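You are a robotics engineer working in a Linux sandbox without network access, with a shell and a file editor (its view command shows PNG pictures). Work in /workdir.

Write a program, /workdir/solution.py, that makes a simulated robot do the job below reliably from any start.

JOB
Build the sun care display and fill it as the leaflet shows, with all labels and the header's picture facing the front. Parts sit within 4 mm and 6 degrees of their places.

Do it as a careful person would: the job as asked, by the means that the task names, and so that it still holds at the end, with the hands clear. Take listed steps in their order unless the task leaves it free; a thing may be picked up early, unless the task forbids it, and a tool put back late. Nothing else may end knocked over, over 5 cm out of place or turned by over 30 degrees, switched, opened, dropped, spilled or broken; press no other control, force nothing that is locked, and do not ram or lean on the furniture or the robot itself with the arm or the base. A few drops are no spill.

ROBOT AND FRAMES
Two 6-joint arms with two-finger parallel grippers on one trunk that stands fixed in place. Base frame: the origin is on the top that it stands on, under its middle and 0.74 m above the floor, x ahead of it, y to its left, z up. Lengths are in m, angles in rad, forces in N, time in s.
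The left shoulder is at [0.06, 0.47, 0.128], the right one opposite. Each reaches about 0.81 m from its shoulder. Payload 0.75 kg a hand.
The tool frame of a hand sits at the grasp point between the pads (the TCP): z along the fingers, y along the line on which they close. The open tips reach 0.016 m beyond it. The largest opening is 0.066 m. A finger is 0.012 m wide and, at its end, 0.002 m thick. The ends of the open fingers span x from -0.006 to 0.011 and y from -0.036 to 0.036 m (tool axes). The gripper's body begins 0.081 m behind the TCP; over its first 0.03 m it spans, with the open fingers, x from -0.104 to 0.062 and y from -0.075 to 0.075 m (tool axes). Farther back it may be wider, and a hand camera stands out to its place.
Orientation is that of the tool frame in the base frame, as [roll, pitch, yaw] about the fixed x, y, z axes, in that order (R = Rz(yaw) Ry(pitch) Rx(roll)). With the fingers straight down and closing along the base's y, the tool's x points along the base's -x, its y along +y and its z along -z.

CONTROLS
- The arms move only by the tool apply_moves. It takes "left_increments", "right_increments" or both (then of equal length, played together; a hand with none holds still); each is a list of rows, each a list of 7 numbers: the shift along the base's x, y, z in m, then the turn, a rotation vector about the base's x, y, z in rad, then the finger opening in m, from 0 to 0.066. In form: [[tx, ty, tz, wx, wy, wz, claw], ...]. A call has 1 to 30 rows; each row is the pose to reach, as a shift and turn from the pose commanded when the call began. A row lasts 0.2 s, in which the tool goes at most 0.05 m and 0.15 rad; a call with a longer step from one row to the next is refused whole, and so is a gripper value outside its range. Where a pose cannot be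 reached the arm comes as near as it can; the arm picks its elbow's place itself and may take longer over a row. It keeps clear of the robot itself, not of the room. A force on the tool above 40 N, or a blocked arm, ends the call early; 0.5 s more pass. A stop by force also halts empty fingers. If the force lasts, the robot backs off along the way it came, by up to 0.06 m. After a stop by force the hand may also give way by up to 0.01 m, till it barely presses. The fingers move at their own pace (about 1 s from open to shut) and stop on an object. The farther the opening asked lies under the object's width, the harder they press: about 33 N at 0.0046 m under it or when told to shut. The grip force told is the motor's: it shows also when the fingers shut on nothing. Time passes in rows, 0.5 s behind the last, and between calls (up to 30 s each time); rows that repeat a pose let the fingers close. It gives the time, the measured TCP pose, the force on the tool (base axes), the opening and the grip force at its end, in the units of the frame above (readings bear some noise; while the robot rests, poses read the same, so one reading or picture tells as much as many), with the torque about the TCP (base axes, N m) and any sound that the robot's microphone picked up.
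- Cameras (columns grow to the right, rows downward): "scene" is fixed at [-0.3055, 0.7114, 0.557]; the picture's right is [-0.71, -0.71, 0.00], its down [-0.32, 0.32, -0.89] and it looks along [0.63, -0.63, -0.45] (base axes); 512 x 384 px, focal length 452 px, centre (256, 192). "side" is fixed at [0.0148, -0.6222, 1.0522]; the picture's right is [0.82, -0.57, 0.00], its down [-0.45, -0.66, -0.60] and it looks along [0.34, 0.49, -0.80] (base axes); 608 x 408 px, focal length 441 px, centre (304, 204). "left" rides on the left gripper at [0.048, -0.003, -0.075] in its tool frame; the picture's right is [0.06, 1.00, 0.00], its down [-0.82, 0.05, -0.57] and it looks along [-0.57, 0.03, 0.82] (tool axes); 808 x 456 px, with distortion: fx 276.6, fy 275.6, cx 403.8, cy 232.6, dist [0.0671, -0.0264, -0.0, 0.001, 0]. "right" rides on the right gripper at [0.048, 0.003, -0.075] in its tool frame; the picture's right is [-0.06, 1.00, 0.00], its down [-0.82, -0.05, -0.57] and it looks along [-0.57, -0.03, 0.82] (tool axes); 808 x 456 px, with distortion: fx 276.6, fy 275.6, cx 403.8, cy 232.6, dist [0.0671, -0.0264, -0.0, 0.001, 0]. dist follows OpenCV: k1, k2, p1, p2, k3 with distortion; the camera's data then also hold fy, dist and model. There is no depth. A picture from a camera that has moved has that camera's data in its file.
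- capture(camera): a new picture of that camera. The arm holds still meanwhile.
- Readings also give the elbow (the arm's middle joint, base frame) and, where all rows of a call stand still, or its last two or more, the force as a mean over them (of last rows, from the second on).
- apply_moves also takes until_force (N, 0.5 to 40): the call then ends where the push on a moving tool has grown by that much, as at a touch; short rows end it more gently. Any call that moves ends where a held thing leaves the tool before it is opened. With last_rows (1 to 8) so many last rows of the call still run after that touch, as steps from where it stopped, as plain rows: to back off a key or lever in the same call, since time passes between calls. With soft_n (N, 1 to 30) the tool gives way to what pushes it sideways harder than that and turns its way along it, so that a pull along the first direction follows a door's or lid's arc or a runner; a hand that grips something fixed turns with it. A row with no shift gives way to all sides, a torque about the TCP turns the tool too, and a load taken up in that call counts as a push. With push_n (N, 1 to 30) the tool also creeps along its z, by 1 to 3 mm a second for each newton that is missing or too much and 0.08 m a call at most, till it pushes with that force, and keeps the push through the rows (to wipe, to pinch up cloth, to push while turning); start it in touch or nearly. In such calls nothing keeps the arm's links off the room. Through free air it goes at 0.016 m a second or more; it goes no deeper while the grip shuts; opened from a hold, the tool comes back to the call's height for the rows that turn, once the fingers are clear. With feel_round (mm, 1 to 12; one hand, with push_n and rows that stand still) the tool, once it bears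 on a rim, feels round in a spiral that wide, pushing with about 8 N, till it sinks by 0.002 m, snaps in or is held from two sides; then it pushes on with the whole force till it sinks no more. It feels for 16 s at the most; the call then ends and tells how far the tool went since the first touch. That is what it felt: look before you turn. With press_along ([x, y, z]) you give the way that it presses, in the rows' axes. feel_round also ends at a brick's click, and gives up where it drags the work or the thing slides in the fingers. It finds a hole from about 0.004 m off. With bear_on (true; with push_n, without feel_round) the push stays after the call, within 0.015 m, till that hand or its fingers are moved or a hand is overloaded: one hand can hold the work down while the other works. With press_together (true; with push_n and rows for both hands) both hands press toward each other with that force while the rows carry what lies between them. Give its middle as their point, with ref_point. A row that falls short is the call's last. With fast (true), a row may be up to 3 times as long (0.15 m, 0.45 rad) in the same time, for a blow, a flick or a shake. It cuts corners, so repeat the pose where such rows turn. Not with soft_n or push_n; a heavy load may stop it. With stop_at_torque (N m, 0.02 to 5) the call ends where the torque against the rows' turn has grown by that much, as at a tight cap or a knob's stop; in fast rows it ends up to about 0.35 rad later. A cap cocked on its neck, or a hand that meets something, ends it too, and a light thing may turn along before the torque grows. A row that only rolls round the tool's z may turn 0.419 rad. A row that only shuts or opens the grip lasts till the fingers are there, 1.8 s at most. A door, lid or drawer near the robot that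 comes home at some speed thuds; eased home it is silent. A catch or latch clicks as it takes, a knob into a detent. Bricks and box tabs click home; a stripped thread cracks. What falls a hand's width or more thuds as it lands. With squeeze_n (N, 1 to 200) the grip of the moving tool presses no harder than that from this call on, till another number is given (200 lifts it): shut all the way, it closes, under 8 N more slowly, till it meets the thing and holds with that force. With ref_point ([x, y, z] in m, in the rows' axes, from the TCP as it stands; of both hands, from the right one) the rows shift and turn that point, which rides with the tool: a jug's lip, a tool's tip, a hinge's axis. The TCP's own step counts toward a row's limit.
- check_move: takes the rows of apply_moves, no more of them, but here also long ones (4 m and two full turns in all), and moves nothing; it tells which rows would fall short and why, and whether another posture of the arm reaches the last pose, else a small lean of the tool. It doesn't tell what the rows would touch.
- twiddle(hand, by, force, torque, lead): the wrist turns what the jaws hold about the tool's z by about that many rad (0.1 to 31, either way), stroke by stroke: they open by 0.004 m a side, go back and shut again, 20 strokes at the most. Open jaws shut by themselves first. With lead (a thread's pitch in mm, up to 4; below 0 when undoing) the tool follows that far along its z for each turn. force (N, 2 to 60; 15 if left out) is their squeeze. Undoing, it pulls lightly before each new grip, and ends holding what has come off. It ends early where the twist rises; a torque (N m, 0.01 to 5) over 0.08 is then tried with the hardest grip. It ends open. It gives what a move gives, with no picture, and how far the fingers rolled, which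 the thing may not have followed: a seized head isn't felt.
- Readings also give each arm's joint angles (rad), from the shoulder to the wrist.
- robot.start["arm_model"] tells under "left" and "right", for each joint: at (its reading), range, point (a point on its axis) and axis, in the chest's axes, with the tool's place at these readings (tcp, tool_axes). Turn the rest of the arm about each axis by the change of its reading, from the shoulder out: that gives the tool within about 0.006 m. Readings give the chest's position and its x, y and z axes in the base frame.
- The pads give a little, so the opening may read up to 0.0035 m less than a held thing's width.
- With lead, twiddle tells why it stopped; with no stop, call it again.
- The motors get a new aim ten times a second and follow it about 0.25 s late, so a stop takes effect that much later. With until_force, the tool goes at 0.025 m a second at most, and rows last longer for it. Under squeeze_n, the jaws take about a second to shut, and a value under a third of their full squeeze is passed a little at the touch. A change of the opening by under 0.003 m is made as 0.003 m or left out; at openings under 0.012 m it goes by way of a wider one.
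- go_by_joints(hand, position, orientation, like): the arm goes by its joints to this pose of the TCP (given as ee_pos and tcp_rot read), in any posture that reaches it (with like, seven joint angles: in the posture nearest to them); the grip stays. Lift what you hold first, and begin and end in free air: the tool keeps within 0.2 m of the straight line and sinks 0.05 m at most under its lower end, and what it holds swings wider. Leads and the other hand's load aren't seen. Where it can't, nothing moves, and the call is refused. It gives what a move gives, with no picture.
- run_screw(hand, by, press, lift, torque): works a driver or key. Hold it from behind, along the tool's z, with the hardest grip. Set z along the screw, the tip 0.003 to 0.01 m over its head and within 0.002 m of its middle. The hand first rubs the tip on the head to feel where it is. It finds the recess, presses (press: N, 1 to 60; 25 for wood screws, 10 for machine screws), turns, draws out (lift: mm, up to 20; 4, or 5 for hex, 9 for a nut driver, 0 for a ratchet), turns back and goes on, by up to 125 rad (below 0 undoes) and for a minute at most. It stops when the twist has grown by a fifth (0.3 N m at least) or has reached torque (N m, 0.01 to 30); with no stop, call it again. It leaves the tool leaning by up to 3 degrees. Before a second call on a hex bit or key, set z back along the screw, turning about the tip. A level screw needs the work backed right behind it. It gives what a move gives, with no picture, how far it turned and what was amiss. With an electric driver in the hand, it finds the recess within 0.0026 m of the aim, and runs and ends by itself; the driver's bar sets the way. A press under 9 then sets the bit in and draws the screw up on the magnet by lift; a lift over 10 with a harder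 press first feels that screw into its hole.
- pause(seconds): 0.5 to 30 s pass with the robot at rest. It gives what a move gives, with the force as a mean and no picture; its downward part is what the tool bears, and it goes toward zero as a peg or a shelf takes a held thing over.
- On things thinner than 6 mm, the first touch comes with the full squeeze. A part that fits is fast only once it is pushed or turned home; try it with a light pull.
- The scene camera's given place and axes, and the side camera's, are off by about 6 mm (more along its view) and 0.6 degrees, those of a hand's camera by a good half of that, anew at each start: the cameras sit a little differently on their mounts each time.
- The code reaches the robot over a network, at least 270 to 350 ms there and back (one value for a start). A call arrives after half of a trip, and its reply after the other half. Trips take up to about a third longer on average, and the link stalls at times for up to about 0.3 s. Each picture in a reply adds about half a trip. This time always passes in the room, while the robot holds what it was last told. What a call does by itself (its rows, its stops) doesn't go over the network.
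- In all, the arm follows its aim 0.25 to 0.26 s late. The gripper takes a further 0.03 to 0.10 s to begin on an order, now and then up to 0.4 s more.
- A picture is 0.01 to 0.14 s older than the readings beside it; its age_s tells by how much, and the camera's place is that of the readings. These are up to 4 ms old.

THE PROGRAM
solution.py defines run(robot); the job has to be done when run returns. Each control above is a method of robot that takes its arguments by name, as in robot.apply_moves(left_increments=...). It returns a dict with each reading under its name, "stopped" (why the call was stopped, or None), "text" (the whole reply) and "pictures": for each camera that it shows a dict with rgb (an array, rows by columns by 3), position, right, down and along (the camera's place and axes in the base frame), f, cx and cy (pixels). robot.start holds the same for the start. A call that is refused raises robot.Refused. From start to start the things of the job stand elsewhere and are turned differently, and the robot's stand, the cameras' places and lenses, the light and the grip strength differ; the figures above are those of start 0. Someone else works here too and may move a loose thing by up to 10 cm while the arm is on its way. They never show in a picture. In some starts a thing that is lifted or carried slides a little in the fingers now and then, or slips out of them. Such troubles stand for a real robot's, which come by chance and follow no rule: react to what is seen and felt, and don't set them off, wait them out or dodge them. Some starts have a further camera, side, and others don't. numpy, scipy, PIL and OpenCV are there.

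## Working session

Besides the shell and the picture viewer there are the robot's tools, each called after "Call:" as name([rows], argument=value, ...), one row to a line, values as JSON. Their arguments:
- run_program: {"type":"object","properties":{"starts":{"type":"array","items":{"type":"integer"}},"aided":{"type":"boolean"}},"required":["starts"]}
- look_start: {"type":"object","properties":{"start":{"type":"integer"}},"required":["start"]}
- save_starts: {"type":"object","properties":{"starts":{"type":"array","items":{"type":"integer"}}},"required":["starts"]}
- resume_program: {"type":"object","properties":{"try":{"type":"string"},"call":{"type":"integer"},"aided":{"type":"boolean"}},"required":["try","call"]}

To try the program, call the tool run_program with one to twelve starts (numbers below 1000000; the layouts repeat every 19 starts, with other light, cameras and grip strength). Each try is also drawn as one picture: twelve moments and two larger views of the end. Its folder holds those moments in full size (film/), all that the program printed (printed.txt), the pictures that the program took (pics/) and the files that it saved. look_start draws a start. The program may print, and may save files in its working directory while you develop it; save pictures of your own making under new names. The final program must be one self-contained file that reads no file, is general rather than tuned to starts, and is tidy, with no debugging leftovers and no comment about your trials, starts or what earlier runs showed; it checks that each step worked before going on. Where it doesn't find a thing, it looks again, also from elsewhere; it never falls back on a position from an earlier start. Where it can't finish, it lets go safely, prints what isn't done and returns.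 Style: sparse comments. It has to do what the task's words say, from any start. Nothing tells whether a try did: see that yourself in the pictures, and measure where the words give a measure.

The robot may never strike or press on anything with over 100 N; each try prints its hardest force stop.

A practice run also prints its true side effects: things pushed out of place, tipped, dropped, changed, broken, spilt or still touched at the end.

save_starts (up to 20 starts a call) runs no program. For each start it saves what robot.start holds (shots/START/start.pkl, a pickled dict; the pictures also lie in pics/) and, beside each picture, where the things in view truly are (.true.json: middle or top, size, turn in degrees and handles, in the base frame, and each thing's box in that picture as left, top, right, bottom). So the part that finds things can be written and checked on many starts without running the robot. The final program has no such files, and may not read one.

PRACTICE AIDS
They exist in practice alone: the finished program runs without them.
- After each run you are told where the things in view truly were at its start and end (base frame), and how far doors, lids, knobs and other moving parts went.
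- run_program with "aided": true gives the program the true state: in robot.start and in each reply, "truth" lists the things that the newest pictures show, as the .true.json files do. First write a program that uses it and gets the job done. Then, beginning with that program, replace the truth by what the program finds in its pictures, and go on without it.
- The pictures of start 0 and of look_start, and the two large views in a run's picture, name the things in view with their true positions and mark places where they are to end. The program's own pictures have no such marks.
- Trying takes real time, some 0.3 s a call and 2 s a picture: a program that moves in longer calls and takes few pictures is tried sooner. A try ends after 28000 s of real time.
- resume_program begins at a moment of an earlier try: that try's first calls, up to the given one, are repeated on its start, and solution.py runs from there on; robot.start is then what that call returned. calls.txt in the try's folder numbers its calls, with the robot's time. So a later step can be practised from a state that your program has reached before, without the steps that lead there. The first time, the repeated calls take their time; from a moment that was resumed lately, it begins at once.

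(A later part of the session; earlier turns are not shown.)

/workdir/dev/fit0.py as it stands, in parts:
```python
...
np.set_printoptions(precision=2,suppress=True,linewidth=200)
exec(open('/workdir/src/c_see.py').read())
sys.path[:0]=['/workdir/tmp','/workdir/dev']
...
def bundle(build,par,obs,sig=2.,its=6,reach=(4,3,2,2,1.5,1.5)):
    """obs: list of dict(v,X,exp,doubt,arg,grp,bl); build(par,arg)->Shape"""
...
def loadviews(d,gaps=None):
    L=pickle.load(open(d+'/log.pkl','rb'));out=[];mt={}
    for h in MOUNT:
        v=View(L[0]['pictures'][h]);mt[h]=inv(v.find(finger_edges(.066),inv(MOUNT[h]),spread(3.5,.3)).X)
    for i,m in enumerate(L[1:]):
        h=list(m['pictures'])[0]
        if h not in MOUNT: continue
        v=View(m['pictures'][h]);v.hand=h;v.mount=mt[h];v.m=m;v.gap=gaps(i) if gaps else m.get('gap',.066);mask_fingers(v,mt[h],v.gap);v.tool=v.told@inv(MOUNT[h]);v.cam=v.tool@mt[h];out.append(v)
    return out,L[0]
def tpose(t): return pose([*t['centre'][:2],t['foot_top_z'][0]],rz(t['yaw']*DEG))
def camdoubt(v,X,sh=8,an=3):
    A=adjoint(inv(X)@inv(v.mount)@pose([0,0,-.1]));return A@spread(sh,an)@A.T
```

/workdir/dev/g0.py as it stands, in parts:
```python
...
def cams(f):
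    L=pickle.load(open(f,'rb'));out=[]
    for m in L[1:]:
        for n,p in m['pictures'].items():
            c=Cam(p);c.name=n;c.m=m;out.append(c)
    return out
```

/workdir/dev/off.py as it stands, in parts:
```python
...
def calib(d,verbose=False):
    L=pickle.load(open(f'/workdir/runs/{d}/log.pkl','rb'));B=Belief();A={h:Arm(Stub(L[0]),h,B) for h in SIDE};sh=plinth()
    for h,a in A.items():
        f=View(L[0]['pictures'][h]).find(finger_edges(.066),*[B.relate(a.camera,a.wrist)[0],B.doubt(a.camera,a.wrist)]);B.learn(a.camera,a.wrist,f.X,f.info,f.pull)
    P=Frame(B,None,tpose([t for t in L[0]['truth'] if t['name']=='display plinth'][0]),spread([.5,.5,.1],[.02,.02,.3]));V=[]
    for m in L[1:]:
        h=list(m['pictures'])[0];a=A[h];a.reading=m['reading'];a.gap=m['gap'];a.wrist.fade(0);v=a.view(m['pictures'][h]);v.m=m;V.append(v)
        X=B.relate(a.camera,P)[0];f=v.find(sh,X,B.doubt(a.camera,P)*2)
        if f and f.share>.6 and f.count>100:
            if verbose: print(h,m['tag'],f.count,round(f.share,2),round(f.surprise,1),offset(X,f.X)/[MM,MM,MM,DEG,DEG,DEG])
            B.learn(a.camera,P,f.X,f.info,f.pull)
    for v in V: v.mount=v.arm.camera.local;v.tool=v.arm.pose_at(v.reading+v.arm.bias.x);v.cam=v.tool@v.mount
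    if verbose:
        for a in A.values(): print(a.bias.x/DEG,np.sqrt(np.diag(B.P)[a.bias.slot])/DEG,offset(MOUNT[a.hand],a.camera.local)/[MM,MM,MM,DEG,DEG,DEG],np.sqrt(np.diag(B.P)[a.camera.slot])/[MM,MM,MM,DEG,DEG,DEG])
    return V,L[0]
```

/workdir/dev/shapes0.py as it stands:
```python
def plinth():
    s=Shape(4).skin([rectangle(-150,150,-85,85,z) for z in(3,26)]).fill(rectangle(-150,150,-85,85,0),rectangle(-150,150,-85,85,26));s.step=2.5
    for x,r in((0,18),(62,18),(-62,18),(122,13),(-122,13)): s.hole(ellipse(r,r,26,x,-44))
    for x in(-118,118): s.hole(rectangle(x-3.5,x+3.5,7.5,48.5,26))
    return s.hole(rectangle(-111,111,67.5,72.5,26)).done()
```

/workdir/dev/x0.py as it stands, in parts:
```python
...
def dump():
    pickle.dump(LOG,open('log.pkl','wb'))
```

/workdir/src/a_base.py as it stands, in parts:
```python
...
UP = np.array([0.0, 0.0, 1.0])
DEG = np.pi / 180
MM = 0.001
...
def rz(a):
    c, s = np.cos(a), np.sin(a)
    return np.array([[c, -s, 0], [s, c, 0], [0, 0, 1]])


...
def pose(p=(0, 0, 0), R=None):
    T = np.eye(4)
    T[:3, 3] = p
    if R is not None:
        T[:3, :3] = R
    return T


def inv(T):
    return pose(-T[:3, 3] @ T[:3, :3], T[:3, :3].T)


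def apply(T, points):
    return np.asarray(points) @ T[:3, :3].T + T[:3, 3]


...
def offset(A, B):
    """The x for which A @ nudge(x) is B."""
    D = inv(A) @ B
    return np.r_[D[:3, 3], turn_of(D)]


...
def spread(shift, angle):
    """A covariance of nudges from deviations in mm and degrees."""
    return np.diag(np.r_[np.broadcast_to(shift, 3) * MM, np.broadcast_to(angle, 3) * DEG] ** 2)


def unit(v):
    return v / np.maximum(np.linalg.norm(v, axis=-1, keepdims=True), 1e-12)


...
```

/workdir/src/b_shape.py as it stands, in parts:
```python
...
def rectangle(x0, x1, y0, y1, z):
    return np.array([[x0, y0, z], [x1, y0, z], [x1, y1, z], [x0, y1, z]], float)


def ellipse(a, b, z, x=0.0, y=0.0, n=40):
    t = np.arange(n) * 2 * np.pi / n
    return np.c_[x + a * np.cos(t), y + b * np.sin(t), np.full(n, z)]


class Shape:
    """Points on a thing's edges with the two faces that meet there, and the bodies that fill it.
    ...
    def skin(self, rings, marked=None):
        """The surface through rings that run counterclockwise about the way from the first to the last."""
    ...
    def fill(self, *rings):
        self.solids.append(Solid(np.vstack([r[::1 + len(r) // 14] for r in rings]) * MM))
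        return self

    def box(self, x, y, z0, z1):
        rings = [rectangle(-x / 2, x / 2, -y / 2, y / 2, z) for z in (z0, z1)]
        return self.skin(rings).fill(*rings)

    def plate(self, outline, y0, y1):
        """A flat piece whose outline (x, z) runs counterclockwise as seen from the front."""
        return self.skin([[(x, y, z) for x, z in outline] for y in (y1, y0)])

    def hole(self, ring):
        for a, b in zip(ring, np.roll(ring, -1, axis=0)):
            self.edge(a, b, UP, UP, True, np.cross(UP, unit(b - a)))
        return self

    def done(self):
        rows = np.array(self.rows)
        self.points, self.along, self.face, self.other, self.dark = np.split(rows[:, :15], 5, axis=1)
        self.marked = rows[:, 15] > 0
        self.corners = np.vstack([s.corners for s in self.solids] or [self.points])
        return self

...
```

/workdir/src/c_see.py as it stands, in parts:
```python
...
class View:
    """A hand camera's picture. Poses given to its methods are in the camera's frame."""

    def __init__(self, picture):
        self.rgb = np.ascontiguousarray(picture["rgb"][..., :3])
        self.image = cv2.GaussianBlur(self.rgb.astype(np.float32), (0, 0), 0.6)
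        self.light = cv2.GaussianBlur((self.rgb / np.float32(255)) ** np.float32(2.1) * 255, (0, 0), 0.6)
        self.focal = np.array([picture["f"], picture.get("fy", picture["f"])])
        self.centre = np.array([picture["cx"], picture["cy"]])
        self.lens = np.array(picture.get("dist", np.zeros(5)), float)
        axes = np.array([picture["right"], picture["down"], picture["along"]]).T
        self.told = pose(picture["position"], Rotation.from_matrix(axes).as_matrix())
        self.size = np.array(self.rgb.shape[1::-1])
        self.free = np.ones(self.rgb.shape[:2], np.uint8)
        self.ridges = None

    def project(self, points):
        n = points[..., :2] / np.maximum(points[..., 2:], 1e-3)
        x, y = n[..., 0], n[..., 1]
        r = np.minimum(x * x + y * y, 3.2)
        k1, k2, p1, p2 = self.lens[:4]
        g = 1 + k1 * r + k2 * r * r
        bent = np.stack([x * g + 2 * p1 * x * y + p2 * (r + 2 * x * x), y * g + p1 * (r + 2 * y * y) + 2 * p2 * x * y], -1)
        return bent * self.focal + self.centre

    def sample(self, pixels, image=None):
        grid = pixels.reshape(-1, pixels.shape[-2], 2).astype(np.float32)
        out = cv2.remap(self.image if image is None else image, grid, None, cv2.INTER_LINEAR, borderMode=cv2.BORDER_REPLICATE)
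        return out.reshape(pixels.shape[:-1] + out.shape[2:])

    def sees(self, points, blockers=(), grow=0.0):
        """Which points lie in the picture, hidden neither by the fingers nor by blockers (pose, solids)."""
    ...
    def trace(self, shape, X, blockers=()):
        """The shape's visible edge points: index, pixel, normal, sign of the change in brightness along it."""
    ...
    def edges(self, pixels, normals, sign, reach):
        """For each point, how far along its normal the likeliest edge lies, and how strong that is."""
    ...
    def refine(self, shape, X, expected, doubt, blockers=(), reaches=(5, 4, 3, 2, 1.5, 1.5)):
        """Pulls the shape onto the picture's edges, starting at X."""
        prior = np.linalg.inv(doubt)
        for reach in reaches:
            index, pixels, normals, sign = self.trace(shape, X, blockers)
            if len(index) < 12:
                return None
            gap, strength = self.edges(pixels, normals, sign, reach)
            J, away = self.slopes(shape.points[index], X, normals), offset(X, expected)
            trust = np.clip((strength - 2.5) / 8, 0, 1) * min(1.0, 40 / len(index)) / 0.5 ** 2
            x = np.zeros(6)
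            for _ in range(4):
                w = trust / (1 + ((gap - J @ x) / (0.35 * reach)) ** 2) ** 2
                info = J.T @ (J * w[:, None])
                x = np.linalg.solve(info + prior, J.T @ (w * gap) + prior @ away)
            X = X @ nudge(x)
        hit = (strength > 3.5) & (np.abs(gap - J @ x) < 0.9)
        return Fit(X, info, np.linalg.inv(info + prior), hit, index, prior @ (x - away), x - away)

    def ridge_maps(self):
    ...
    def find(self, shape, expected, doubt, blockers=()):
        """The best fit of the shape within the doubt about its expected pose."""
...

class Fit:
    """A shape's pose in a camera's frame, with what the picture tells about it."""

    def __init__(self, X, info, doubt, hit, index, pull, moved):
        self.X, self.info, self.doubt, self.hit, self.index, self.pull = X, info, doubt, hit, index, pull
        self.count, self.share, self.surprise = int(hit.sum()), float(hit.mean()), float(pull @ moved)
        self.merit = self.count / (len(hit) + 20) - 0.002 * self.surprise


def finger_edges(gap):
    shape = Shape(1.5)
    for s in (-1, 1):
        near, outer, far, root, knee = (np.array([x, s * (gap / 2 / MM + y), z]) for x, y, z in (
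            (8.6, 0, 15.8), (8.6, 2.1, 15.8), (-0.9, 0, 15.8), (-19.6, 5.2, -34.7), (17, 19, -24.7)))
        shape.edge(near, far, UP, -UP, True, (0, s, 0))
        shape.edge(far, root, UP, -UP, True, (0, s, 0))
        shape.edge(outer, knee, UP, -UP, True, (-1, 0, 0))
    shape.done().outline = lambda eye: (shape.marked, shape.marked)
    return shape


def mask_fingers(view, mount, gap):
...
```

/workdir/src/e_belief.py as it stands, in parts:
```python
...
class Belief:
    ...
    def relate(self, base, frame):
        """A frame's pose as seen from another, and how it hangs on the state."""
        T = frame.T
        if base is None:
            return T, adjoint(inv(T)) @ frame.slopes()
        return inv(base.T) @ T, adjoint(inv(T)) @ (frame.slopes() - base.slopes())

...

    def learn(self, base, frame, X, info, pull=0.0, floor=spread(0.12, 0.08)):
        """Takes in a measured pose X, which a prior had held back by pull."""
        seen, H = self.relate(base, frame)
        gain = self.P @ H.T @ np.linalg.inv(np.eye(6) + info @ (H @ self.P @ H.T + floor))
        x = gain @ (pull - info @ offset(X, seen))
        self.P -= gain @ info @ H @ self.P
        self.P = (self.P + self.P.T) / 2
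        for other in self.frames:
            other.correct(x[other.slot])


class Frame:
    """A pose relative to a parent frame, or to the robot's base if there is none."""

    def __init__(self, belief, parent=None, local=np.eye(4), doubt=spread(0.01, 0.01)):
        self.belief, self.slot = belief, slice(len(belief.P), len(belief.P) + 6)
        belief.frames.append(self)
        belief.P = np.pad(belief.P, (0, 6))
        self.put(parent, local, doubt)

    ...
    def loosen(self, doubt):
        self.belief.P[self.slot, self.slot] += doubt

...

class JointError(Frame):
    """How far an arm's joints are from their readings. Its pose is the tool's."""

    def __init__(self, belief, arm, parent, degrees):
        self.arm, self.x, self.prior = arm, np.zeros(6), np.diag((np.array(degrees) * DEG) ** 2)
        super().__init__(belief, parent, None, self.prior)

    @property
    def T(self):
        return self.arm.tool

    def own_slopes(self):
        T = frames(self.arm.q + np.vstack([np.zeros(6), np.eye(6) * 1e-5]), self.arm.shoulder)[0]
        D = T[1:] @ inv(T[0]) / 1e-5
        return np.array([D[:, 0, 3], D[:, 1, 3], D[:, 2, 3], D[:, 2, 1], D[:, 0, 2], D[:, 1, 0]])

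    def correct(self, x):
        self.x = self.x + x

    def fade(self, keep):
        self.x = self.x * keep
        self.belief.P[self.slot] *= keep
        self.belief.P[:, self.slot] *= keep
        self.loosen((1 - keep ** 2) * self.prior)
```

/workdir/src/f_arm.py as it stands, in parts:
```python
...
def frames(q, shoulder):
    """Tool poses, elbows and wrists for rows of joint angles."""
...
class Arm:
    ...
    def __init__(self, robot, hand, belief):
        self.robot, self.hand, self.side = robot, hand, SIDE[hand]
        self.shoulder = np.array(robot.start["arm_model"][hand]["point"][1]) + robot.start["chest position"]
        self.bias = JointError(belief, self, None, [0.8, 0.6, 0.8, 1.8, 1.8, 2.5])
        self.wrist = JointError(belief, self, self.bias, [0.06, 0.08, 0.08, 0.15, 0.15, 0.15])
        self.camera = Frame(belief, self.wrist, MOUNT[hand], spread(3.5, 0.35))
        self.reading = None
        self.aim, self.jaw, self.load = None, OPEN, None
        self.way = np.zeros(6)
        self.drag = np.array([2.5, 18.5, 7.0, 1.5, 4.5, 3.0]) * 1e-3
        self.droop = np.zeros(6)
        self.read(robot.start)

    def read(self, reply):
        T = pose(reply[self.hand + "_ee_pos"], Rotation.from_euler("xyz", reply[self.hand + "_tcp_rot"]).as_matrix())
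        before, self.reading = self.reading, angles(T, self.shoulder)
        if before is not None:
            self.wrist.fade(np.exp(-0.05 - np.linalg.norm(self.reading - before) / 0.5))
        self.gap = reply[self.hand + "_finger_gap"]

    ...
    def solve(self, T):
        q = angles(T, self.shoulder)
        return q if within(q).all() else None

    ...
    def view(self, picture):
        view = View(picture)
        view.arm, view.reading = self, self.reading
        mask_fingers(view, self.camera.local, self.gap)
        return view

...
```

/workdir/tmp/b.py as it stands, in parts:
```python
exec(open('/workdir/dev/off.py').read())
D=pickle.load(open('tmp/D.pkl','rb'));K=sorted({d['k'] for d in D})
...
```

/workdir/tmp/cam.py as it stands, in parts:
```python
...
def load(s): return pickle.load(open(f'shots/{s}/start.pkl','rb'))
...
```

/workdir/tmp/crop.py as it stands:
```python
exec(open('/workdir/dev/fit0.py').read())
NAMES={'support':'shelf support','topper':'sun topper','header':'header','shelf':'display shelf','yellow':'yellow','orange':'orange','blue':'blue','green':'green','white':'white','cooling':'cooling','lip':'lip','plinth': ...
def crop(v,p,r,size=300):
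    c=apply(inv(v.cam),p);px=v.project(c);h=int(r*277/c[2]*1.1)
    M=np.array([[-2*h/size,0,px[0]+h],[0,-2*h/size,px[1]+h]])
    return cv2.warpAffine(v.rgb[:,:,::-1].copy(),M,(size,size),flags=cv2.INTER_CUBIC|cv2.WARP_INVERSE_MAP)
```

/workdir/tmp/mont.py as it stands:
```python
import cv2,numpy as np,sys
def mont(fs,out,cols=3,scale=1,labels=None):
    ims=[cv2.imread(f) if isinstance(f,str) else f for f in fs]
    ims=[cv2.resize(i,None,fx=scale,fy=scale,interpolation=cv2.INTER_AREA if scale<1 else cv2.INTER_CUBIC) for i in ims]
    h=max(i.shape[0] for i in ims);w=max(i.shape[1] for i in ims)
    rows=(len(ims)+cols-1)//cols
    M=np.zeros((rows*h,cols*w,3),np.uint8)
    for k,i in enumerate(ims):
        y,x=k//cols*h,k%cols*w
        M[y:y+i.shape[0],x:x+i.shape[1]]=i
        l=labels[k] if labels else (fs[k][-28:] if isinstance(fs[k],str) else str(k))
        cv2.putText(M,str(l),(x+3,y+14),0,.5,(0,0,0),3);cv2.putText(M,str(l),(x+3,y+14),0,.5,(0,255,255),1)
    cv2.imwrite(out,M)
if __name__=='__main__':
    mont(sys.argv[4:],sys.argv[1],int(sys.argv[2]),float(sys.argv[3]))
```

```bash
cd /workdir && python3 - <<'E'
s=open('/workdir/src/c_see.py').read()
s=s.replace('''    def __init__(self, picture):
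''','''    def __init__(self, picture, lens=np.zeros(3)):
''')
s=s.replace('''        self.focal = np.array([picture["f"], picture.get("fy", picture["f"])])
        self.centre = np.array([picture["cx"], picture["cy"]])
        self.lens = np.array(picture.get("dist", np.zeros(5)), float)
        axes = np.array([picture["right"], picture["down"], picture["along"]]).T
        self.told = pose(picture["position"], Rotation.from_matrix(axes).as_matrix())
''','''        self.focal = np.array([picture["f"], picture.get("fy", picture["f"])]) * (1 + lens[0])
        self.centre = np.array([picture["cx"], picture["cy"]]) + lens[1:3]
        self.bend = np.array(picture.get("dist", np.zeros(5)), float)
''')
s=s.replace("self.lens[:4]","self.bend[:4]")
s=s.replace('''        hit = (strength > 3.5) & (np.abs(gap - J @ x) < 0.9)
        return Fit(X, info, np.linalg.inv(info + prior), hit, index, prior @ (x - away), x - away)
''','''        left = gap - J @ x
        J = np.c_[J, ((pixels - self.centre) * normals).sum(1), normals]
        hit = (strength > 3.5) & (np.abs(left) < 0.9)
        return Fit(X, J.T @ (J * w[:, None]), J.T @ (w * left), hit, (x - away) @ prior @ (x - away))
''')
s=s.replace('''                info = J.T @ (J * w[:, None])
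                x = np.linalg.solve(info + prior, J.T @ (w * gap) + prior @ away)''','''                x = np.linalg.solve(J.T @ (J * w[:, None]) + prior, J.T @ (w * gap) + prior @ away)''')
a=s.index('class Fit');b=s.index('def finger_edges')
s=s[:a]+'''class Fit:
    """A shape's pose in a camera's frame, with what the picture tells about that pose and the lens."""

    def __init__(self, X, info, pull, hit, surprise):
        self.X, self.info, self.pull, self.surprise = X, info, pull, surprise
        self.count, self.share = int(hit.sum()), float(hit.mean())
        self.merit = self.count / (len(hit) + 20) - 0.002 * surprise


'''+s[b:]
open('/workdir/src/c_see.py','w').write(s)
s=open('/workdir/src/e_belief.py').read()
a=s.index('    def learn(');b=s.index('class Frame')
s=s[:a]+'''    def update(self, H, info, pull, floor=0.0):
        gain = self.P @ H.T @ np.linalg.inv(np.eye(len(H)) + info @ (H @ self.P @ H.T + floor))
        x = gain @ pull
        self.P -= gain @ info @ H @ self.P
        self.P = (self.P + self.P.T) / 2
        for frame in self.frames:
            frame.correct(x[frame.slot])

    def see(self, arm, frame, fit):
        seen, H = self.relate(arm.camera, frame)
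        H = np.vstack([H, np.eye(len(self.P))[arm.lens.slot][:3]])
        self.update(H, fit.info, fit.pull - fit.info[:, :6] @ offset(fit.X, seen), np.pad(spread(0.1, 0.06), (0, 3)))

    def assume(self, base, frame, X, doubt):
        """Takes in that a frame has the pose X as seen from another."""
        seen, H = self.relate(base, frame)
        info = np.linalg.inv(doubt)
        self.update(H, info, info @ offset(seen, X))


'''+s[b:]
a=s.index('class JointError')
s=s[:a]+'''class Errors(Frame):
    """Six small unknown numbers."""

    def __init__(self, belief, deviations, parent=None):
        self.x, self.prior = np.zeros(6), np.diag(np.square(deviations))
        super().__init__(belief, parent, None, self.prior)

    def correct(self, x):
        self.x = self.x + x

    def fade(self, keep):
        self.x = self.x * keep
        self.belief.P[self.slot] *= keep
        self.belief.P[:, self.slot] *= keep
        self.loosen((1 - keep ** 2) * self.prior)


class JointErrors(Errors):
    """How far an arm's joints are from their readings. Its pose is the tool's."""

    def __init__(self, belief, arm, parent, degrees):
        self.arm = arm
        super().__init__(belief, np.array(degrees) * DEG, parent)

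    @property
    def T(self):
        return self.arm.tool

    def own_slopes(self):
        T = frames(self.arm.q + np.vstack([np.zeros(6), np.eye(6) * 1e-5]), self.arm.shoulder)[0]
        D = T[1:] @ inv(T[0]) / 1e-5
        return np.array([D[:, 0, 3], D[:, 1, 3], D[:, 2, 3], D[:, 2, 1], D[:, 0, 2], D[:, 1, 0]])


'''
open('/workdir/src/e_belief.py','w').write(s)
s=open('/workdir/src/f_arm.py').read()
s=s.replace('JointError(','JointErrors(').replace("[0.06, 0.08, 0.08, 0.15, 0.15, 0.15]","[0.06, 0.07, 0.07, 0.12, 0.12, 0.12]")
s=s.replace('''        self.reading = None
''','''        self.lens = Errors(belief, [0.007, 1, 1, 0, 0, 0])
        self.reading = None
''').replace("view = View(picture)","view = View(picture, self.lens.x)")
open('/workdir/src/f_arm.py','w').write(s)
s=open('/workdir/dev/off.py').read()
s=s.replace("B.learn(a.camera,a.wrist,f.X,f.info,f.pull)","B.see(a,a.wrist,f)").replace("B.learn(a.camera,P,f.X,f.info,f.pull)","B.see(a,P,f)")
s=s.replace("    for v in V: v.mount","    for v in V: w=View(v.m['pictures'][v.arm.hand],v.arm.lens.x);v.focal,v.centre=w.focal,w.centre;v.mount").replace("print(a.bias.x/DEG,","print(a.lens.x[:3]*[100,1,1],a.bias.x/DEG,")
open('/workdir/dev/off.py','w').write(s)
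E
sed -i 's/for z in(3,26)/for z in(2,26)/' dev/shapes0.py
cat > tmp/a.py <<'E'
exec(open('/workdir/dev/off.py').read())
for d in('007_start8','007_start13'): calib(d,True)
E
time python3 tmp/a.py | cut -c1-210 | awk 'NR%2==0 || /^\[/'
```

```text
left plinth 541 0.98 0.7 [-1.23 -0.42 -0.88 -0.02  0.36  0.07]
left support 348 0.79 1.0 [-0.05 -0.99 -2.   -0.31  0.14 -0.08]
left topper 211 1.0 0.3 [ 0.   -1.13 -0.67 -0.09  0.06 -0.08]
left header 651 0.98 1.5 [ 0.36 -1.08 -1.45 -0.18  0.1  -0.05]
right plinth 513 0.97 0.3 [-0.53  0.28  1.29  0.11  0.14 -0.02]
right shelf 609 0.95 1.1 [ 1.43  2.13 -0.16  0.17 -0.07 -0.16]
right yellow 683 0.92 3.9 [-2.2   3.9   4.42  0.2   0.43 -0.18]
right blue 241 1.0 0.7 [-0.97 -0.21  0.98  0.07  0.13  0.07]
right green 183 1.0 0.5 [-0.78  0.37  0.54  0.1   0.1   0.08]
right green 716 0.98 0.1 [-0.23  0.28  0.19  0.05  0.01 -0.  ]
right white 721 0.93 0.3 [-0.57  0.76  0.5   0.08  0.07 -0.05]
right lip 758 0.92 1.1 [-1.34  1.41  1.66  0.06  0.17 -0.12]
right hand 327 1.0 1.5 [ 0.8   1.24 -1.15  0.05 -0.15 -0.1 ]
[-0.11 -1.16 -0.43] [ 0.38 -0.07  0.48 -1.53 -1.26 -0.44] [0.08 0.11 0.14 0.09 0.11 0.17] [-0.46 -4.39 -0.09  0.03  0.05  0.04] [0.24 0.16 0.28 0.11 0.11 0.08]
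[ 0.68 -0.95  0.61] [ 0.88 -0.02  0.05 -1.73 -0.92  3.08] [0.06 0.09 0.11 0.06 0.09 0.12] [-0.08  2.31 -6.75  0.26  0.17  0.21] [0.21 0.15 0.28 0.08 0.09 0.08]
left plinth 637 0.97 2.4 [ 10.22 -15.48   0.42  -1.68  -0.99  -3.24]
left plinth 665 1.0 3.1 [-2.47  1.84 -0.18  0.46  0.08  0.17]
left support 371 0.79 0.5 [-0.47  0.82 -1.68  0.1   0.16  0.06]
left topper 198 1.0 1.5 [-0.19 -0.54  1.12 -0.05 -0.07  0.03]
right plinth 532 0.88 2.2 [-7.84 -6.82  2.85 -1.28  2.36 -2.6 ]
right plinth 693 1.0 3.0 [ 1.94  2.95  0.51  0.59 -0.01 -0.21]
right shelf 699 0.9 0.6 [-1.25 -0.57  0.8   0.01  0.13  0.06]
right yellow 691 0.84 1.2 [ 1.89 -2.19 -1.4  -0.14 -0.15  0.11]
right blue 195 0.99 1.3 [ 0.59 -0.45  0.64 -0.05  0.01 -0.05]
right white 668 0.87 0.5 [ 0.66 -0.03 -0.93 -0.1  -0.09 -0.05]
right lip 713 0.86 0.4 [ 0.76 -1.17 -0.83 -0.07 -0.07  0.06]
right lip 678 0.99 0.3 [ 0.17  0.69  0.49  0.05  0.03 -0.06]
right hand 407 0.99 0.2 [ 0.49  0.11 -0.29  0.01 -0.04 -0.02]
[ 0.94 -0.36  0.54] [-0.53  0.74 -0.58  2.03  1.46 -3.85] [0.09 0.1  0.14 0.08 0.11 0.16] [-1.75 -0.82  9.09 -0.39  0.21  0.11] [0.21 0.15 0.25 0.11 0.1  0.07]
[ 0.92 -0.53  0.66] [ 0.34  0.51 -0.52 -1.57  1.55 -2.15] [0.06 0.09 0.12 0.05 0.09 0.12] [-0.77  0.09  3.88 -0.13 -0.15 -0.04] [0.2  0.14 0.24 0.07 0.08 0.07]
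real	0m18.845s
user	0m18.140s
sys	0m0.895s
```

```bash
cd /workdir && sed -i 's/out.append(v)/out.append(v)/; s/v.tool=v.told@inv(MOUNT\[h\]);//' dev/fit0.py && cat > dev/shapefit.py <<'E'
exec(open('/workdir/dev/off.py').read())
import os
if not os.path.exists('/workdir/tmp/cams.pkl'):
    R={d:calib(d) for d in('007_start8','007_start13')}
    pickle.dump({d:[(v.cam,v.mount,v.arm.lens.x) for v in R[d][0]] for d in R},open('/workdir/tmp/cams.pkl','wb'))
C=pickle.load(open('/workdir/tmp/cams.pkl','rb'));ALL=[]
for d in C:
    L=pickle.load(open(f'/workdir/runs/{d}/log.pkl','rb'))
    for m,(cam,mount,lens) in zip(L[1:],C[d]):
        ALL.append(dict(d=d,m=m,cam=cam,mount=mount,lens=lens,truth=L[0]['truth']))
def view(o):
    if 'v' not in o:
        v=View(list(o['m']['pictures'].values())[0],o['lens']);v.cam=o['cam'];v.mount=o['mount'];mask_fingers(v,v.mount,o['m']['gap']);o['v']=v
    return o['v']
def gather(tags,name,sh,R=np.eye(3),sd=(.6,.15),lean=0):
    obs=[]
    for o in ALL:
        if o['m']['tag'] not in tags: continue
        v=view(o);t=min([t for t in o['truth'] if t['name'].startswith(name)],key=lambda t:np.linalg.norm(v.project(apply(inv(v.cam),np.array(t['centre'])))-v.centre)+1000*np.linalg.norm(v.cam[:3,3]-t['centre']))
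        T=tpose(t)@pose(R=R);X=inv(v.cam)@T;D=camdoubt(v,X,*sd)+spread([.6,.6,.3],[.05+lean,.05,.4]);f=v.find(sh,X,D*2)
        if f: obs.append(dict(v=v,X=f.X,exp=X,doubt=D,T=T))
    return obs
def show(obs,sh,r,zc,out,n=6,size=330):
    ims=[]
    for o in obs[::max(1,len(obs)//n)][:n]:
        v=o['v'];c=apply(o['X'],[0,0,zc]);px=v.project(c);h=r*277/c[2]*1.1;k=size/2/h
        M=np.array([[-1/k,0,px[0]+h],[0,-1/k,px[1]+h]]);im=cv2.warpAffine(v.rgb[:,:,::-1].copy(),M,(size,size),flags=cv2.INTER_CUBIC|cv2.WARP_INVERSE_MAP)
        i,p,nn,sg=v.trace(sh,o['X']);g,s=v.edges(p,nn,sg,1.5)
        for a,ok in zip((px+h-p)*k,(s>3.5)&(abs(g)<.9)): cv2.circle(im,tuple(int(round(x*8)) for x in a),7,(0,255,0) if ok else (0,0,255),-1,cv2.LINE_AA,3)
        ims.append(im)
    out+=ims
def lathe(prof,marked): return Shape(3).skin([ellipse(a,b,z) for a,b,z in prof],marked).fill(*[ellipse(a,b,z) for a,b,z in prof]).done()
def tube(p,a=None):
    return lathe([(p['r'],p['r'],p['z0']),(p['r'],p['r'],p['zc']),(p['a0'],p['b0'],p['zc']+3),(p['a1'],p['b1'],42),(p['a2'],p['b2'],64),(p['a3'],p['b3'],86),(p['a4'],p['b4'],p['zk']),(p['a4'],p['b4'],p['h'])],[7])
def bottle(p,a=None):
    return lathe([(r,r,z) for r,z in((p['r']-1.5,p['z0']),(p['r'],p['z0']+2),(p['r'],p['zs']),(p['rc'],p['zc']),(p['rc'],p['h']-1),(p['rc']-1,p['h']))],[3])
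def balm(p,a=None): return lathe([(r,r,z) for r,z in((p['r'],p['z0']),(p['r'],40),(p['rc'],42),(p['rc'],p['h']-1),(p['rc']-1,p['h']))],[])
def carton(p,a=None): return Shape(3).box(p['w'],p['d'],p['z0'],p['h']).done()
def shelf(p,a=None):
    s=Shape(4).box(p['w'],p['d'],0,14);s.step=2.5
    for k in(-1,1): s.hole(ellipse(p['r'],p['r'],14,k*p['x'],p['y']));s.hole(rectangle(k*p['sx']-p['sw']/2,k*p['sx']+p['sw']/2,-p['sl']/2,p['sl']/2,14))
    return s.hole(rectangle(-p['cw']/2,p['cw']/2,p['y']-p['cd']/2,p['y']+p['cd']/2,14)).done()
def mirror(half): return half+[(-x,z) for x,z in half[::-1]]
def support(p,a=None):
    s=Shape(2).plate(mirror([(p['w']/2,14),(p['w']/2,p['zs']),(p['tw']/2,p['zs']),(p['tw']/2,p['h']-p['c']),(p['tw']/2-p['c'],p['h'])]),-p['t']/2,p['t']/2)
    return s.fill(rectangle(-28,28,-3,3,14),rectangle(-28,28,-3,3,p['zs'])).fill(rectangle(-15,15,-3,3,p['zs']),rectangle(-15,15,-3,3,p['h']-1)).done()
def topper(p,a=None):
    o=[(p['r'],8)]+[(p['r']*np.cos(t),p['zc']+(p['h']-p['zc'])*np.sin(t)) for t in np.linspace(0,np.pi,25)]+[(-p['r'],8)];s=Shape(2)
    for y0,y1 in((-p['t']/2,-p['g']/2),(p['g']/2,p['t']/2)): s.plate(o,y0,y1).fill(*[np.array([(x,y,z) for x,z in o]) for y in(y0,y1)])
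    return s.done()
def header(p,a=None):
    s=Shape(4).plate(mirror([(p['w']/2,16),(p['w']/2,p['h']),(p['n']/2,p['h']),(p['n']/2,p['h']-p['nd'])]),-p['t']/2,p['t']/2)
    s.fill(rectangle(-110,110,-2,2,16),rectangle(-110,110,-2,2,p['h']-p['nd']))
    for a,b in((-110,-p['n']/2),(p['n']/2,110)): s.fill(rectangle(a,b,-2,2,190),rectangle(a,b,-2,2,p['h']))
    return s.done()
E
cat > tmp/a.py <<'E'
exec(open('/workdir/dev/shapefit.py').read())
out=[]
p=dict(r=16,z0=0,zc=18,a0=17,b0=16.5,a1=18.5,b1=13,a2=20.5,b2=9,a3=22.5,b3=5,a4=24,b4=1,zk=106,h=112)
obs=sum([gather([n],n,tube(p)) for n in('yellow','orange','blue')],[]);p=bundle(tube,p,obs);show(obs,tube(p),.06,.065,out,5)
p=dict(r=17,z0=0,zs=60,rc=12.5,zc=68,h=88)
obs=sum([gather([n],n,bottle(p)) for n in('green','white')],[]);p=bundle(bottle,p,obs);show(obs,bottle(p),.05,.05,out,3)
p=dict(r=12,z0=0,rc=12,h=70);obs=gather(['lip'],'lip',balm(p));p=bundle(balm,p,obs);show(obs,balm(p),.04,.04,out,1)
p=dict(w=60,d=24,z0=0,h=82);obs=gather(['cooling'],'cooling',carton(p));p=bundle(carton,p,obs);show(obs,carton(p),.06,.045,out,1)
p=dict(w=270,d=56,r=18,x=72,y=0,sx=118,sw=7,sl=31,cw=62,cd=26);obs=gather(['shelf','green','white','plinth','orange'],'display shelf',shelf(p));obs=[o for o in obs if len(o['v'].trace(shelf(p),o['X'])[0])>250];p=bundle(shelf,p,obs,4);show(obs,shelf(p),.13,.01,out,1)
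p=dict(w=56,zs=54,tw=30,h=71,c=2,t=6);obs=gather(['support'],'shelf support',support(p),rz(np.pi/2));p=bundle(support,p,obs);show(obs,support(p),.04,.045,out,2)
p=dict(r=30,zc=21,h=51,t=12,g=5);obs=gather(['topper'],'sun topper',topper(p),lean=1.5);p=bundle(topper,p,obs);show(obs,topper(p),.04,.03,out,1)
p=dict(w=220,h=205,n=30,nd=14,t=4);obs=gather(['header'],'header',header(p),lean=2);p=bundle(header,p,obs);show(obs,header(p),.13,.11,out,1)
mont(out,'tmp/a.png',5,1)
E
time python3 tmp/a.py
```

```text
rms 0.265 1006 r=15.89(0.06) z0=-0.01(0.49) zc=16.40(0.59) a0=15.89(0.21) b0=16.58(0.12) a1=18.74(0.22) b1=13.40(0.19) a2=20.33(1.42) b2=8.94(0.36) a3=22.68(0.11) b3=5.28(0.48) a4=25.05(0.07) b4=1.06(0.03) zk=105.43(0.42) h=112.59(0.25)
rms 0.249 549 r=16.79(0.05) z0=-0.30(0.63) zs=62.22(0.51) rc=11.88(0.06) zc=68.00(2.00) h=88.41(0.40)
rms 0.26 670 r=11.64(0.04) z0=1.31(0.51) rc=11.90(0.04) h=70.45(0.37)
rms 0.225 845 w=59.52(0.17) d=23.77(0.08) z0=0.36(0.73) h=82.37(0.47)
rms 0.171 1822 w=268.98(0.39) d=55.30(0.09) r=17.96(0.04) x=71.82(0.11) y=-0.03(0.04) sx=117.77(0.17) sw=7.82(0.07) sl=29.72(0.17) cw=61.93(0.14) cd=26.08(0.08)
rms 0.269 852 w=55.83(0.12) zs=54.16(0.09) tw=28.27(0.11) h=70.95(0.11) c=2.07(0.13) t=5.71(0.05)Traceback (most recent call last):
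  File "/workdir/tmp/a.py", line 11, in <module>
    p=dict(r=30,zc=21,h=51,t=12,g=5);obs=gather(['topper'],'sun topper',topper(p),lean=1.5);p=bundle(topper,p,obs);show(obs,topper(p),.04,.03,out,1)
                                                                                              ~~~~~~^^^^^^^^^^^^^^
  File "<string>", line 29, in bundle
ValueError: operands could not be broadcast together with shapes (468,3) (472,3) 

real	0m46.108s
user	0m43.152s
sys	0m3.163s
```

View /workdir/tmp/a.png

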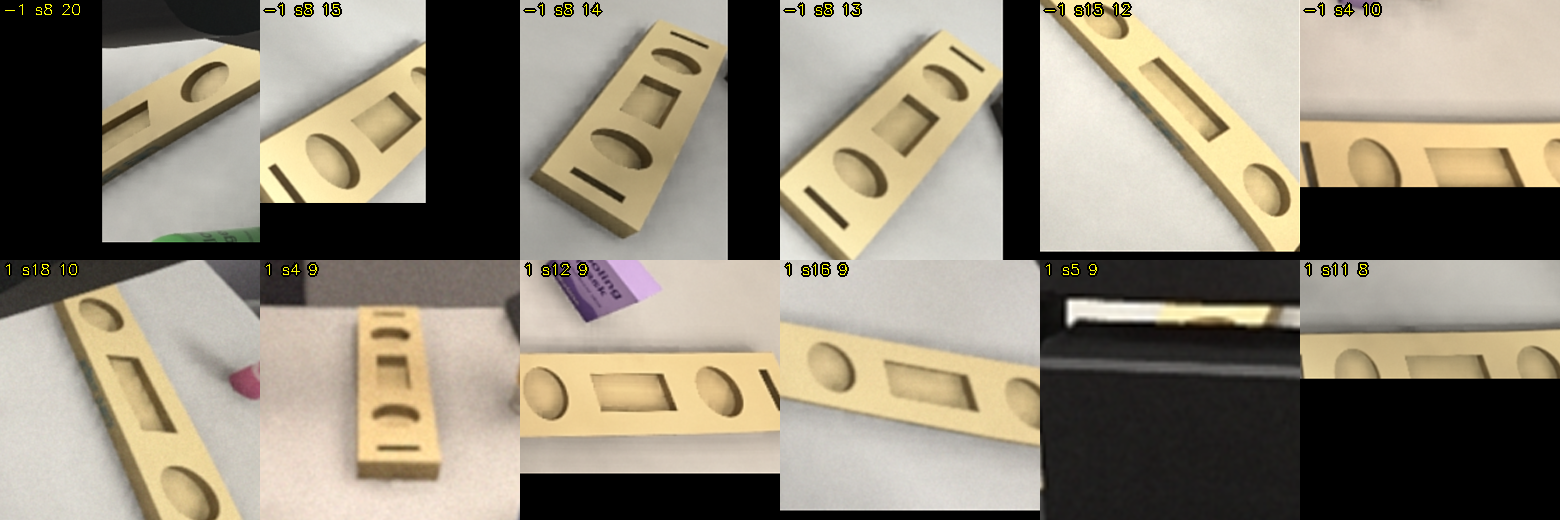

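```bash
cd /workdir && sed -i 's/p=dict(r=30,zc=21,h=51,t=12,g=5)/p=dict(r=30.01,zc=21.1,h=51.03,t=12.1,g=5.3)/; s/p=dict(w=220,h=205,n=30,nd=14,t=4)/p=dict(w=220.1,h=205.1,n=30.3,nd=14.2,t=4.05)/' tmp/a.py && time python3 tmp/a.py | tail -2
```

```text
rms 0.226 1356 r=29.68(0.07) zc=22.87(0.18) h=52.92(0.12) t=12.10(0.05) g=5.30(0.04)
rms 0.239 1054 w=218.46(0.29) h=204.05(0.20) n=25.84(0.30) nd=14.02(0.09) t=3.92(0.09)
real	0m28.849s
user	0m26.609s
sys	0m2.451s
```

View /workdir/tmp/a.png

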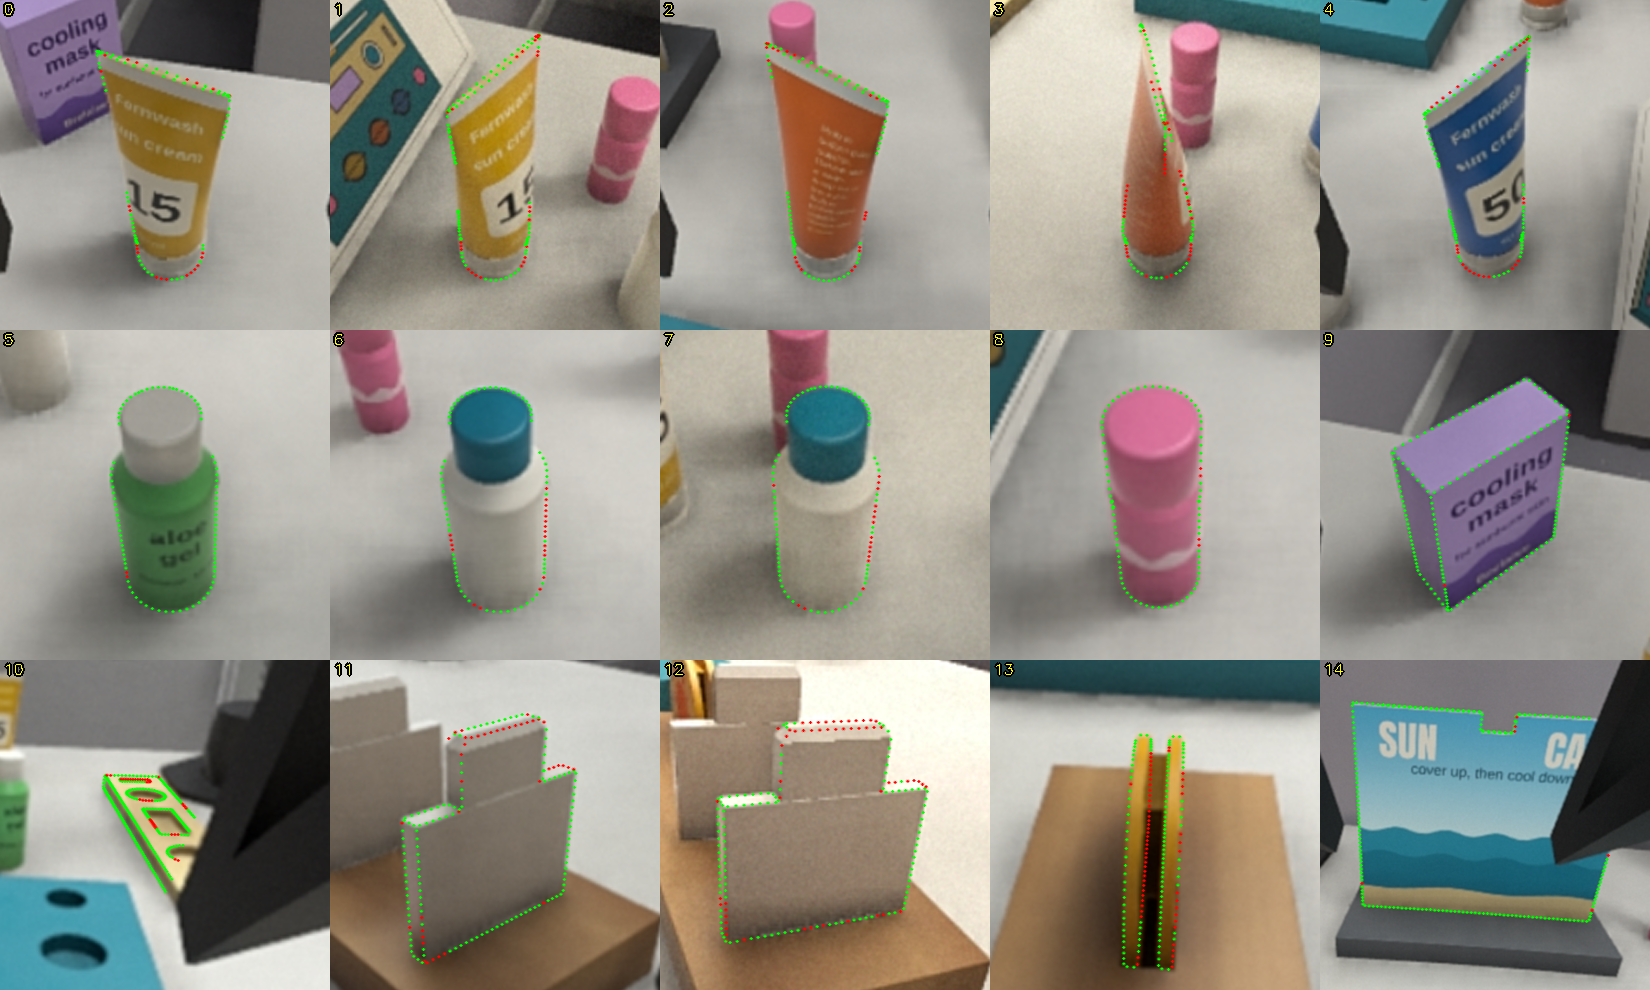

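```bash
cd /workdir && cat > tmp/a.py <<'E'
exec(open('/workdir/dev/shapefit.py').read())
def lathe2(parts,marked):
    s=Shape(3).skin([ellipse(a,b,z) for P in parts for a,b,z in P],marked)
    for P in parts: s.fill(*[ellipse(a,b,z) for a,b,z in P])
    return s.done()
def tube(p,a=None):
    return lathe2([[(p['r'],p['r'],0),(p['r'],p['r'],p['zc']),(p['a0'],p['b0'],p['zc']+1),(p['a1'],p['b1'],42),(p['a3'],p['b3'],86),(p['a4'],p['b4'],p['zk']),(p['a4'],p['b4'],p['h'])]],[2,5])
def bottle(p,a=None):
    return lathe2([[(r,r,z) for r,z in P] for P in(((p['r']-1.5,0),(p['r'],2),(p['r'],p['zs']),(p['rc']+.01,p['zc']-.5)),((p['rc'],p['zc']),(p['rc'],p['h']-1),(p['rc']-1,p['h'])))],[4])
out=[]
p=dict(r=16,zc=16,a0=16.5,b0=16.5,a1=18.7,b1=13.4,a3=22.7,b3=5,a4=25,b4=1,zk=105,h=112)
obs=sum([gather([n],n,tube(p)) for n in('yellow','orange','blue')],[]);p=bundle(tube,p,obs);show(obs,tube(p),.06,.065,out,3)
p=dict(r=17,zs=62,rc=12,zc=70,h=88)
obs=sum([gather([n],n,bottle(p)) for n in('green','white')],[]);p=bundle(bottle,p,obs);show(obs,bottle(p),.05,.05,out,2)
mont(out,'tmp/a.png',5,1)
PT={'yellow':(0,0,.08),'orange':(0,0,.08),'blue':(0,0,.08),'green':(0,0,.035),'white':(0,0,.08),'cooling':(0,0,.07),'lip':(0,0,.055),'display shelf':(.043,0,.014),'display plinth':(0,.02,.026),'slotted part':(.01,.03,.022),'sun topper':(.02,0,.03),'header':(0,0,.07)}
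R={k:[] for k in PT}
def hsv(v):
    f=v.image[::4,::4][v.free[::4,::4]>0];lum=f.mean(1);pale=f[(f.min(1)>.7*f.max(1))&(lum>np.percentile(lum,55))];w=np.median(pale,0)
    return cv2.cvtColor(v.image/w.astype(np.float32),cv2.COLOR_RGB2HSV),w
def add(v,truth):
    H,w=hsv(v)
    for k,p in PT.items():
        for t in truth:
            if t['name'].startswith(k):
                c=apply(inv(v.cam)@tpose(t),np.array([p]))
                if v.sees(c)[0] and c[0,2]<.4: x,y=v.project(c)[0].astype(int);R[k].append(H[y,x])
for o in ALL: add(view(o),o['truth']);del o['v']
from lay import truth
for k in R:
    a=np.array(R[k]);print(k,len(a),*[np.percentile(a[:,j],[8,25,50,75,92]) for j in range(3)])
E
time python3 tmp/a.py
```

```text
rms 0.262 1049 r=16.03(0.05) zc=18.27(0.20) a0=16.04(0.13) b0=16.39(0.08) a1=17.35(0.19) b1=15.15(0.11) a3=22.75(0.09) b3=6.07(0.29) a4=25.21(0.06) b4=1.04(0.08) zk=105.86(0.16) h=112.35(0.15)
rms 0.228 860 r=16.85(0.04) zs=62.40(0.22) rc=11.90(0.03) zc=70.52(0.15) h=88.51(0.14)
yellow 25 [42.01 43.55 44.69 45.39 45.97] [0.47 0.59 0.78 0.82 0.88] [0.71 0.82 0.88 0.95 1.03]
orange 28 [17.59 19.14 21.83 23.58 24.66] [0.46 0.59 0.66 0.79 0.86] [0.7  0.75 0.82 0.91 0.97]
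blue 30 [211.46 212.86 214.13 215.74 217.57] [0.43 0.52 0.64 0.73 0.77] [0.56 0.67 0.77 0.85 0.88]
green 24 [116.88 118.9  120.61 122.8  123.88] [0.38 0.4  0.41 0.42 0.42] [0.54 0.61 0.65 0.7  0.74]
white 29 [193.5  194.23 195.22 195.79 196.9 ] [0.53 0.64 0.7  0.73 0.77] [0.47 0.54 0.65 0.72 0.78]
cooling 21 [260.37 261.45 263.25 268.79 271.82] [0.26 0.26 0.27 0.28 0.29] [0.73 0.81 0.89 0.98 1.13]
lip 55 [331.01 334.61 337.12 339.65 342.65] [0.45 0.46 0.47 0.48 0.52] [0.69 0.74 0.8  0.91 0.99]
display shelf 13 [41.04 41.93 42.88 44.48 53.26] [0.22 0.26 0.29 0.3  0.3 ] [1.01 1.04 1.06 1.14 1.21]
display plinth 25 [190.79 191.03 191.65 192.48 192.62] [0.62 0.65 0.66 0.67 0.69] [0.71 0.79 0.82 0.88 0.95]
slotted part 18 [26.54 29.25 31.62 34.15 42.13] [0.19 0.4  0.47 0.56 0.81] [0.58 0.66 0.82 0.93 1.01]
sun topper 18 [24.38 33.65 37.58 38.35 39.69] [0.68 0.75 0.86 0.93 0.98] [0.38 0.5  0.7  0.78 0.97]
header 19 [193.03 193.81 194.52 194.82 196.55] [0.27 0.71 0.77 0.78 0.8 ] [0.57 0.59 0.61 0.65 0.68]
real	0m14.648s
user	0m13.597s
sys	0m1.289s
```

View /workdir/tmp/a.png

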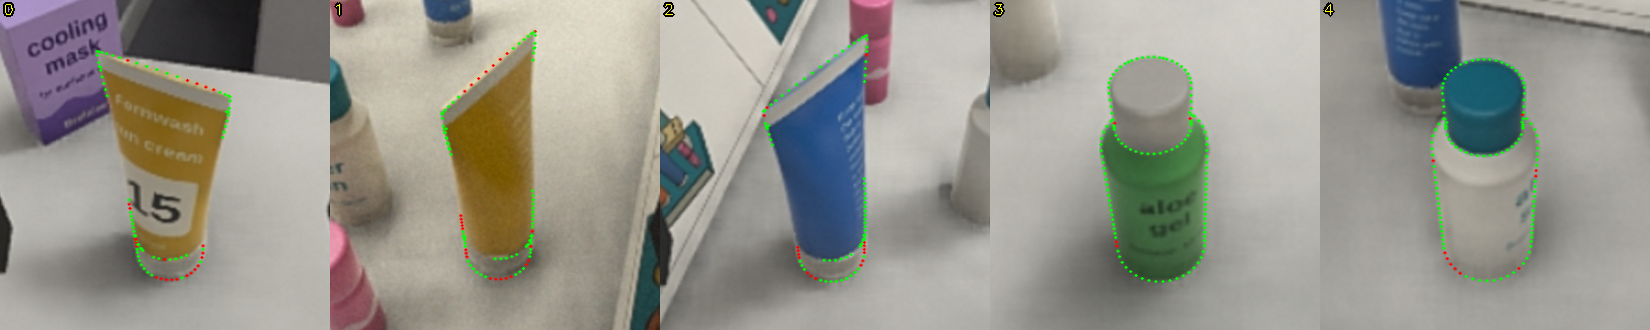

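```bash
cd /workdir && cat > tmp/a.py <<'E'
exec(open('/workdir/dev/shapefit.py').read())
def lathe2(parts,marked):
    s=Shape(3).skin([ellipse(a,b,z) for i,P in enumerate(parts) for a,b,z in P[i>0:]],marked)
    for P in parts: s.fill(*[ellipse(a,b,z) for a,b,z in P])
    return s.done()
Z=(19,32,46,62,80,95)
def tube(p,a=None):
    r=[(16,16,0),(16,16,18)]+[(p[f'a{z}'],p[f'b{z}'],z) for z in Z]+[(p['a'],1,105.7),(p['a'],1,112.2)]
    return lathe2([r[:5],r[4:7],r[6:]],[2,8])
p={f'a{z}':np.interp(z,[19,42,86,106],[16.2,17.4,22.7,25.1]) for z in Z}|{f'b{z}':np.interp(z,[19,42,86,106],[16.4,15.1,6,1]) for z in Z}|dict(a=25.1)
obs=sum([gather([n],n,tube(p)) for n in('yellow','orange','blue')],[]);p=bundle(tube,p,obs,1.)
bot=lathe2([[(r,r,z) for r,z in P] for P in(((15.4,0),(16.9,2),(16.9,62.3),(12,70.3)),((12,70.3),(11.9,87.3),(10.9,88.3)))],[3])
ims=[]
for n in('green','white'):
    obs=[]
    for o in ALL:
        v=view(o)
        for t in o['truth']:
            if t['name'].startswith(n):
                X=inv(v.cam)@tpose(t)
                if X[2,3]<.33 and v.sees(apply(X,np.array([[0,0,.03]])))[0]:
                    f=v.find(bot,X,camdoubt(v,X,.6,.15)+spread([.6,.6,.3],[.05,.05,.01]))
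                    if f and f.share>.7: obs.append((v,f.X))
    a,z=np.meshgrid(np.arange(-90,91,1)*DEG,np.arange(62,3,-1/3.4));N=np.stack([np.sin(a),-np.cos(a),0*a],-1);P=(N*16.9+UP*z[...,None])*MM;acc=0;ws=0;best=[]
    for v,X in obs:
        e=inv(X)[:3,3];d=e-P;c=(unit(d)*N).sum(-1);w=np.clip(c-.15,0,1)**2/np.linalg.norm(d,axis=-1)**4*v.sees(apply(X,P.reshape(-1,3))).reshape(c.shape)
        im=v.sample(v.project(apply(X,P)),v.rgb.astype(np.float32));best.append((w[:,70:110].mean(),im*(w>0)[...,None]))
    best.sort(key=lambda b:-b[0]);print([round(b[0]) for b in best]);ims+=[np.clip(b[1][...,::-1]*1.3,0,255).astype(np.uint8) for b in best[:4]]
for n,w,d,h in(('yellow',25,15,112),('blue',25,15,112),('cooling',30,12,82)):
  for s in(-1,1):
    best=[]
    for o in ALL:
        if o['m']['tag']!=n: continue
        v=view(o);t=[t for t in o['truth'] if t['name'].startswith(n)][0];X=inv(v.cam)@tpose(t)
        x,z=np.meshgrid(np.arange(-45,45.1,.5)*-s,np.arange(100,-.1,-.5));P=np.stack([x,0*x+s*d,z],-1)*MM;best.append((unit(inv(X)[:3,3])[1]*s,v.sample(v.project(apply(X,P)))))
    ims.append(np.clip(max(best,key=lambda b:b[0])[1][...,::-1]*1.2,0,255).astype(np.uint8))
mont([cv2.resize(i,(181,201)) for i in ims],'tmp/a.png',8,1)
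E
time python3 tmp/a.py
```

```text
rms 0.258 1708 a19=16.23(0.07) a32=16.54(0.11) a46=17.89(0.08) a62=19.64(0.07) a80=21.80(0.06) a95=23.86(0.07) b19=16.07(0.07) b32=15.74(0.11) b46=14.59(0.10) b62=12.05(0.11) b80=8.56(0.11) b95=3.74(0.34) a=25.16(0.06)
[56, 41, 26, 0, 0, 0, 0, 0, 0, 0, 0]
[56, 56, 47, 39, 35, 29, 27, 2, 2, 1, 1, 0, 0, 0, 0, 0, 0, 0, 0, 0, 0, 0]
real	0m15.570s
user	0m14.061s
sys	0m1.675s
```

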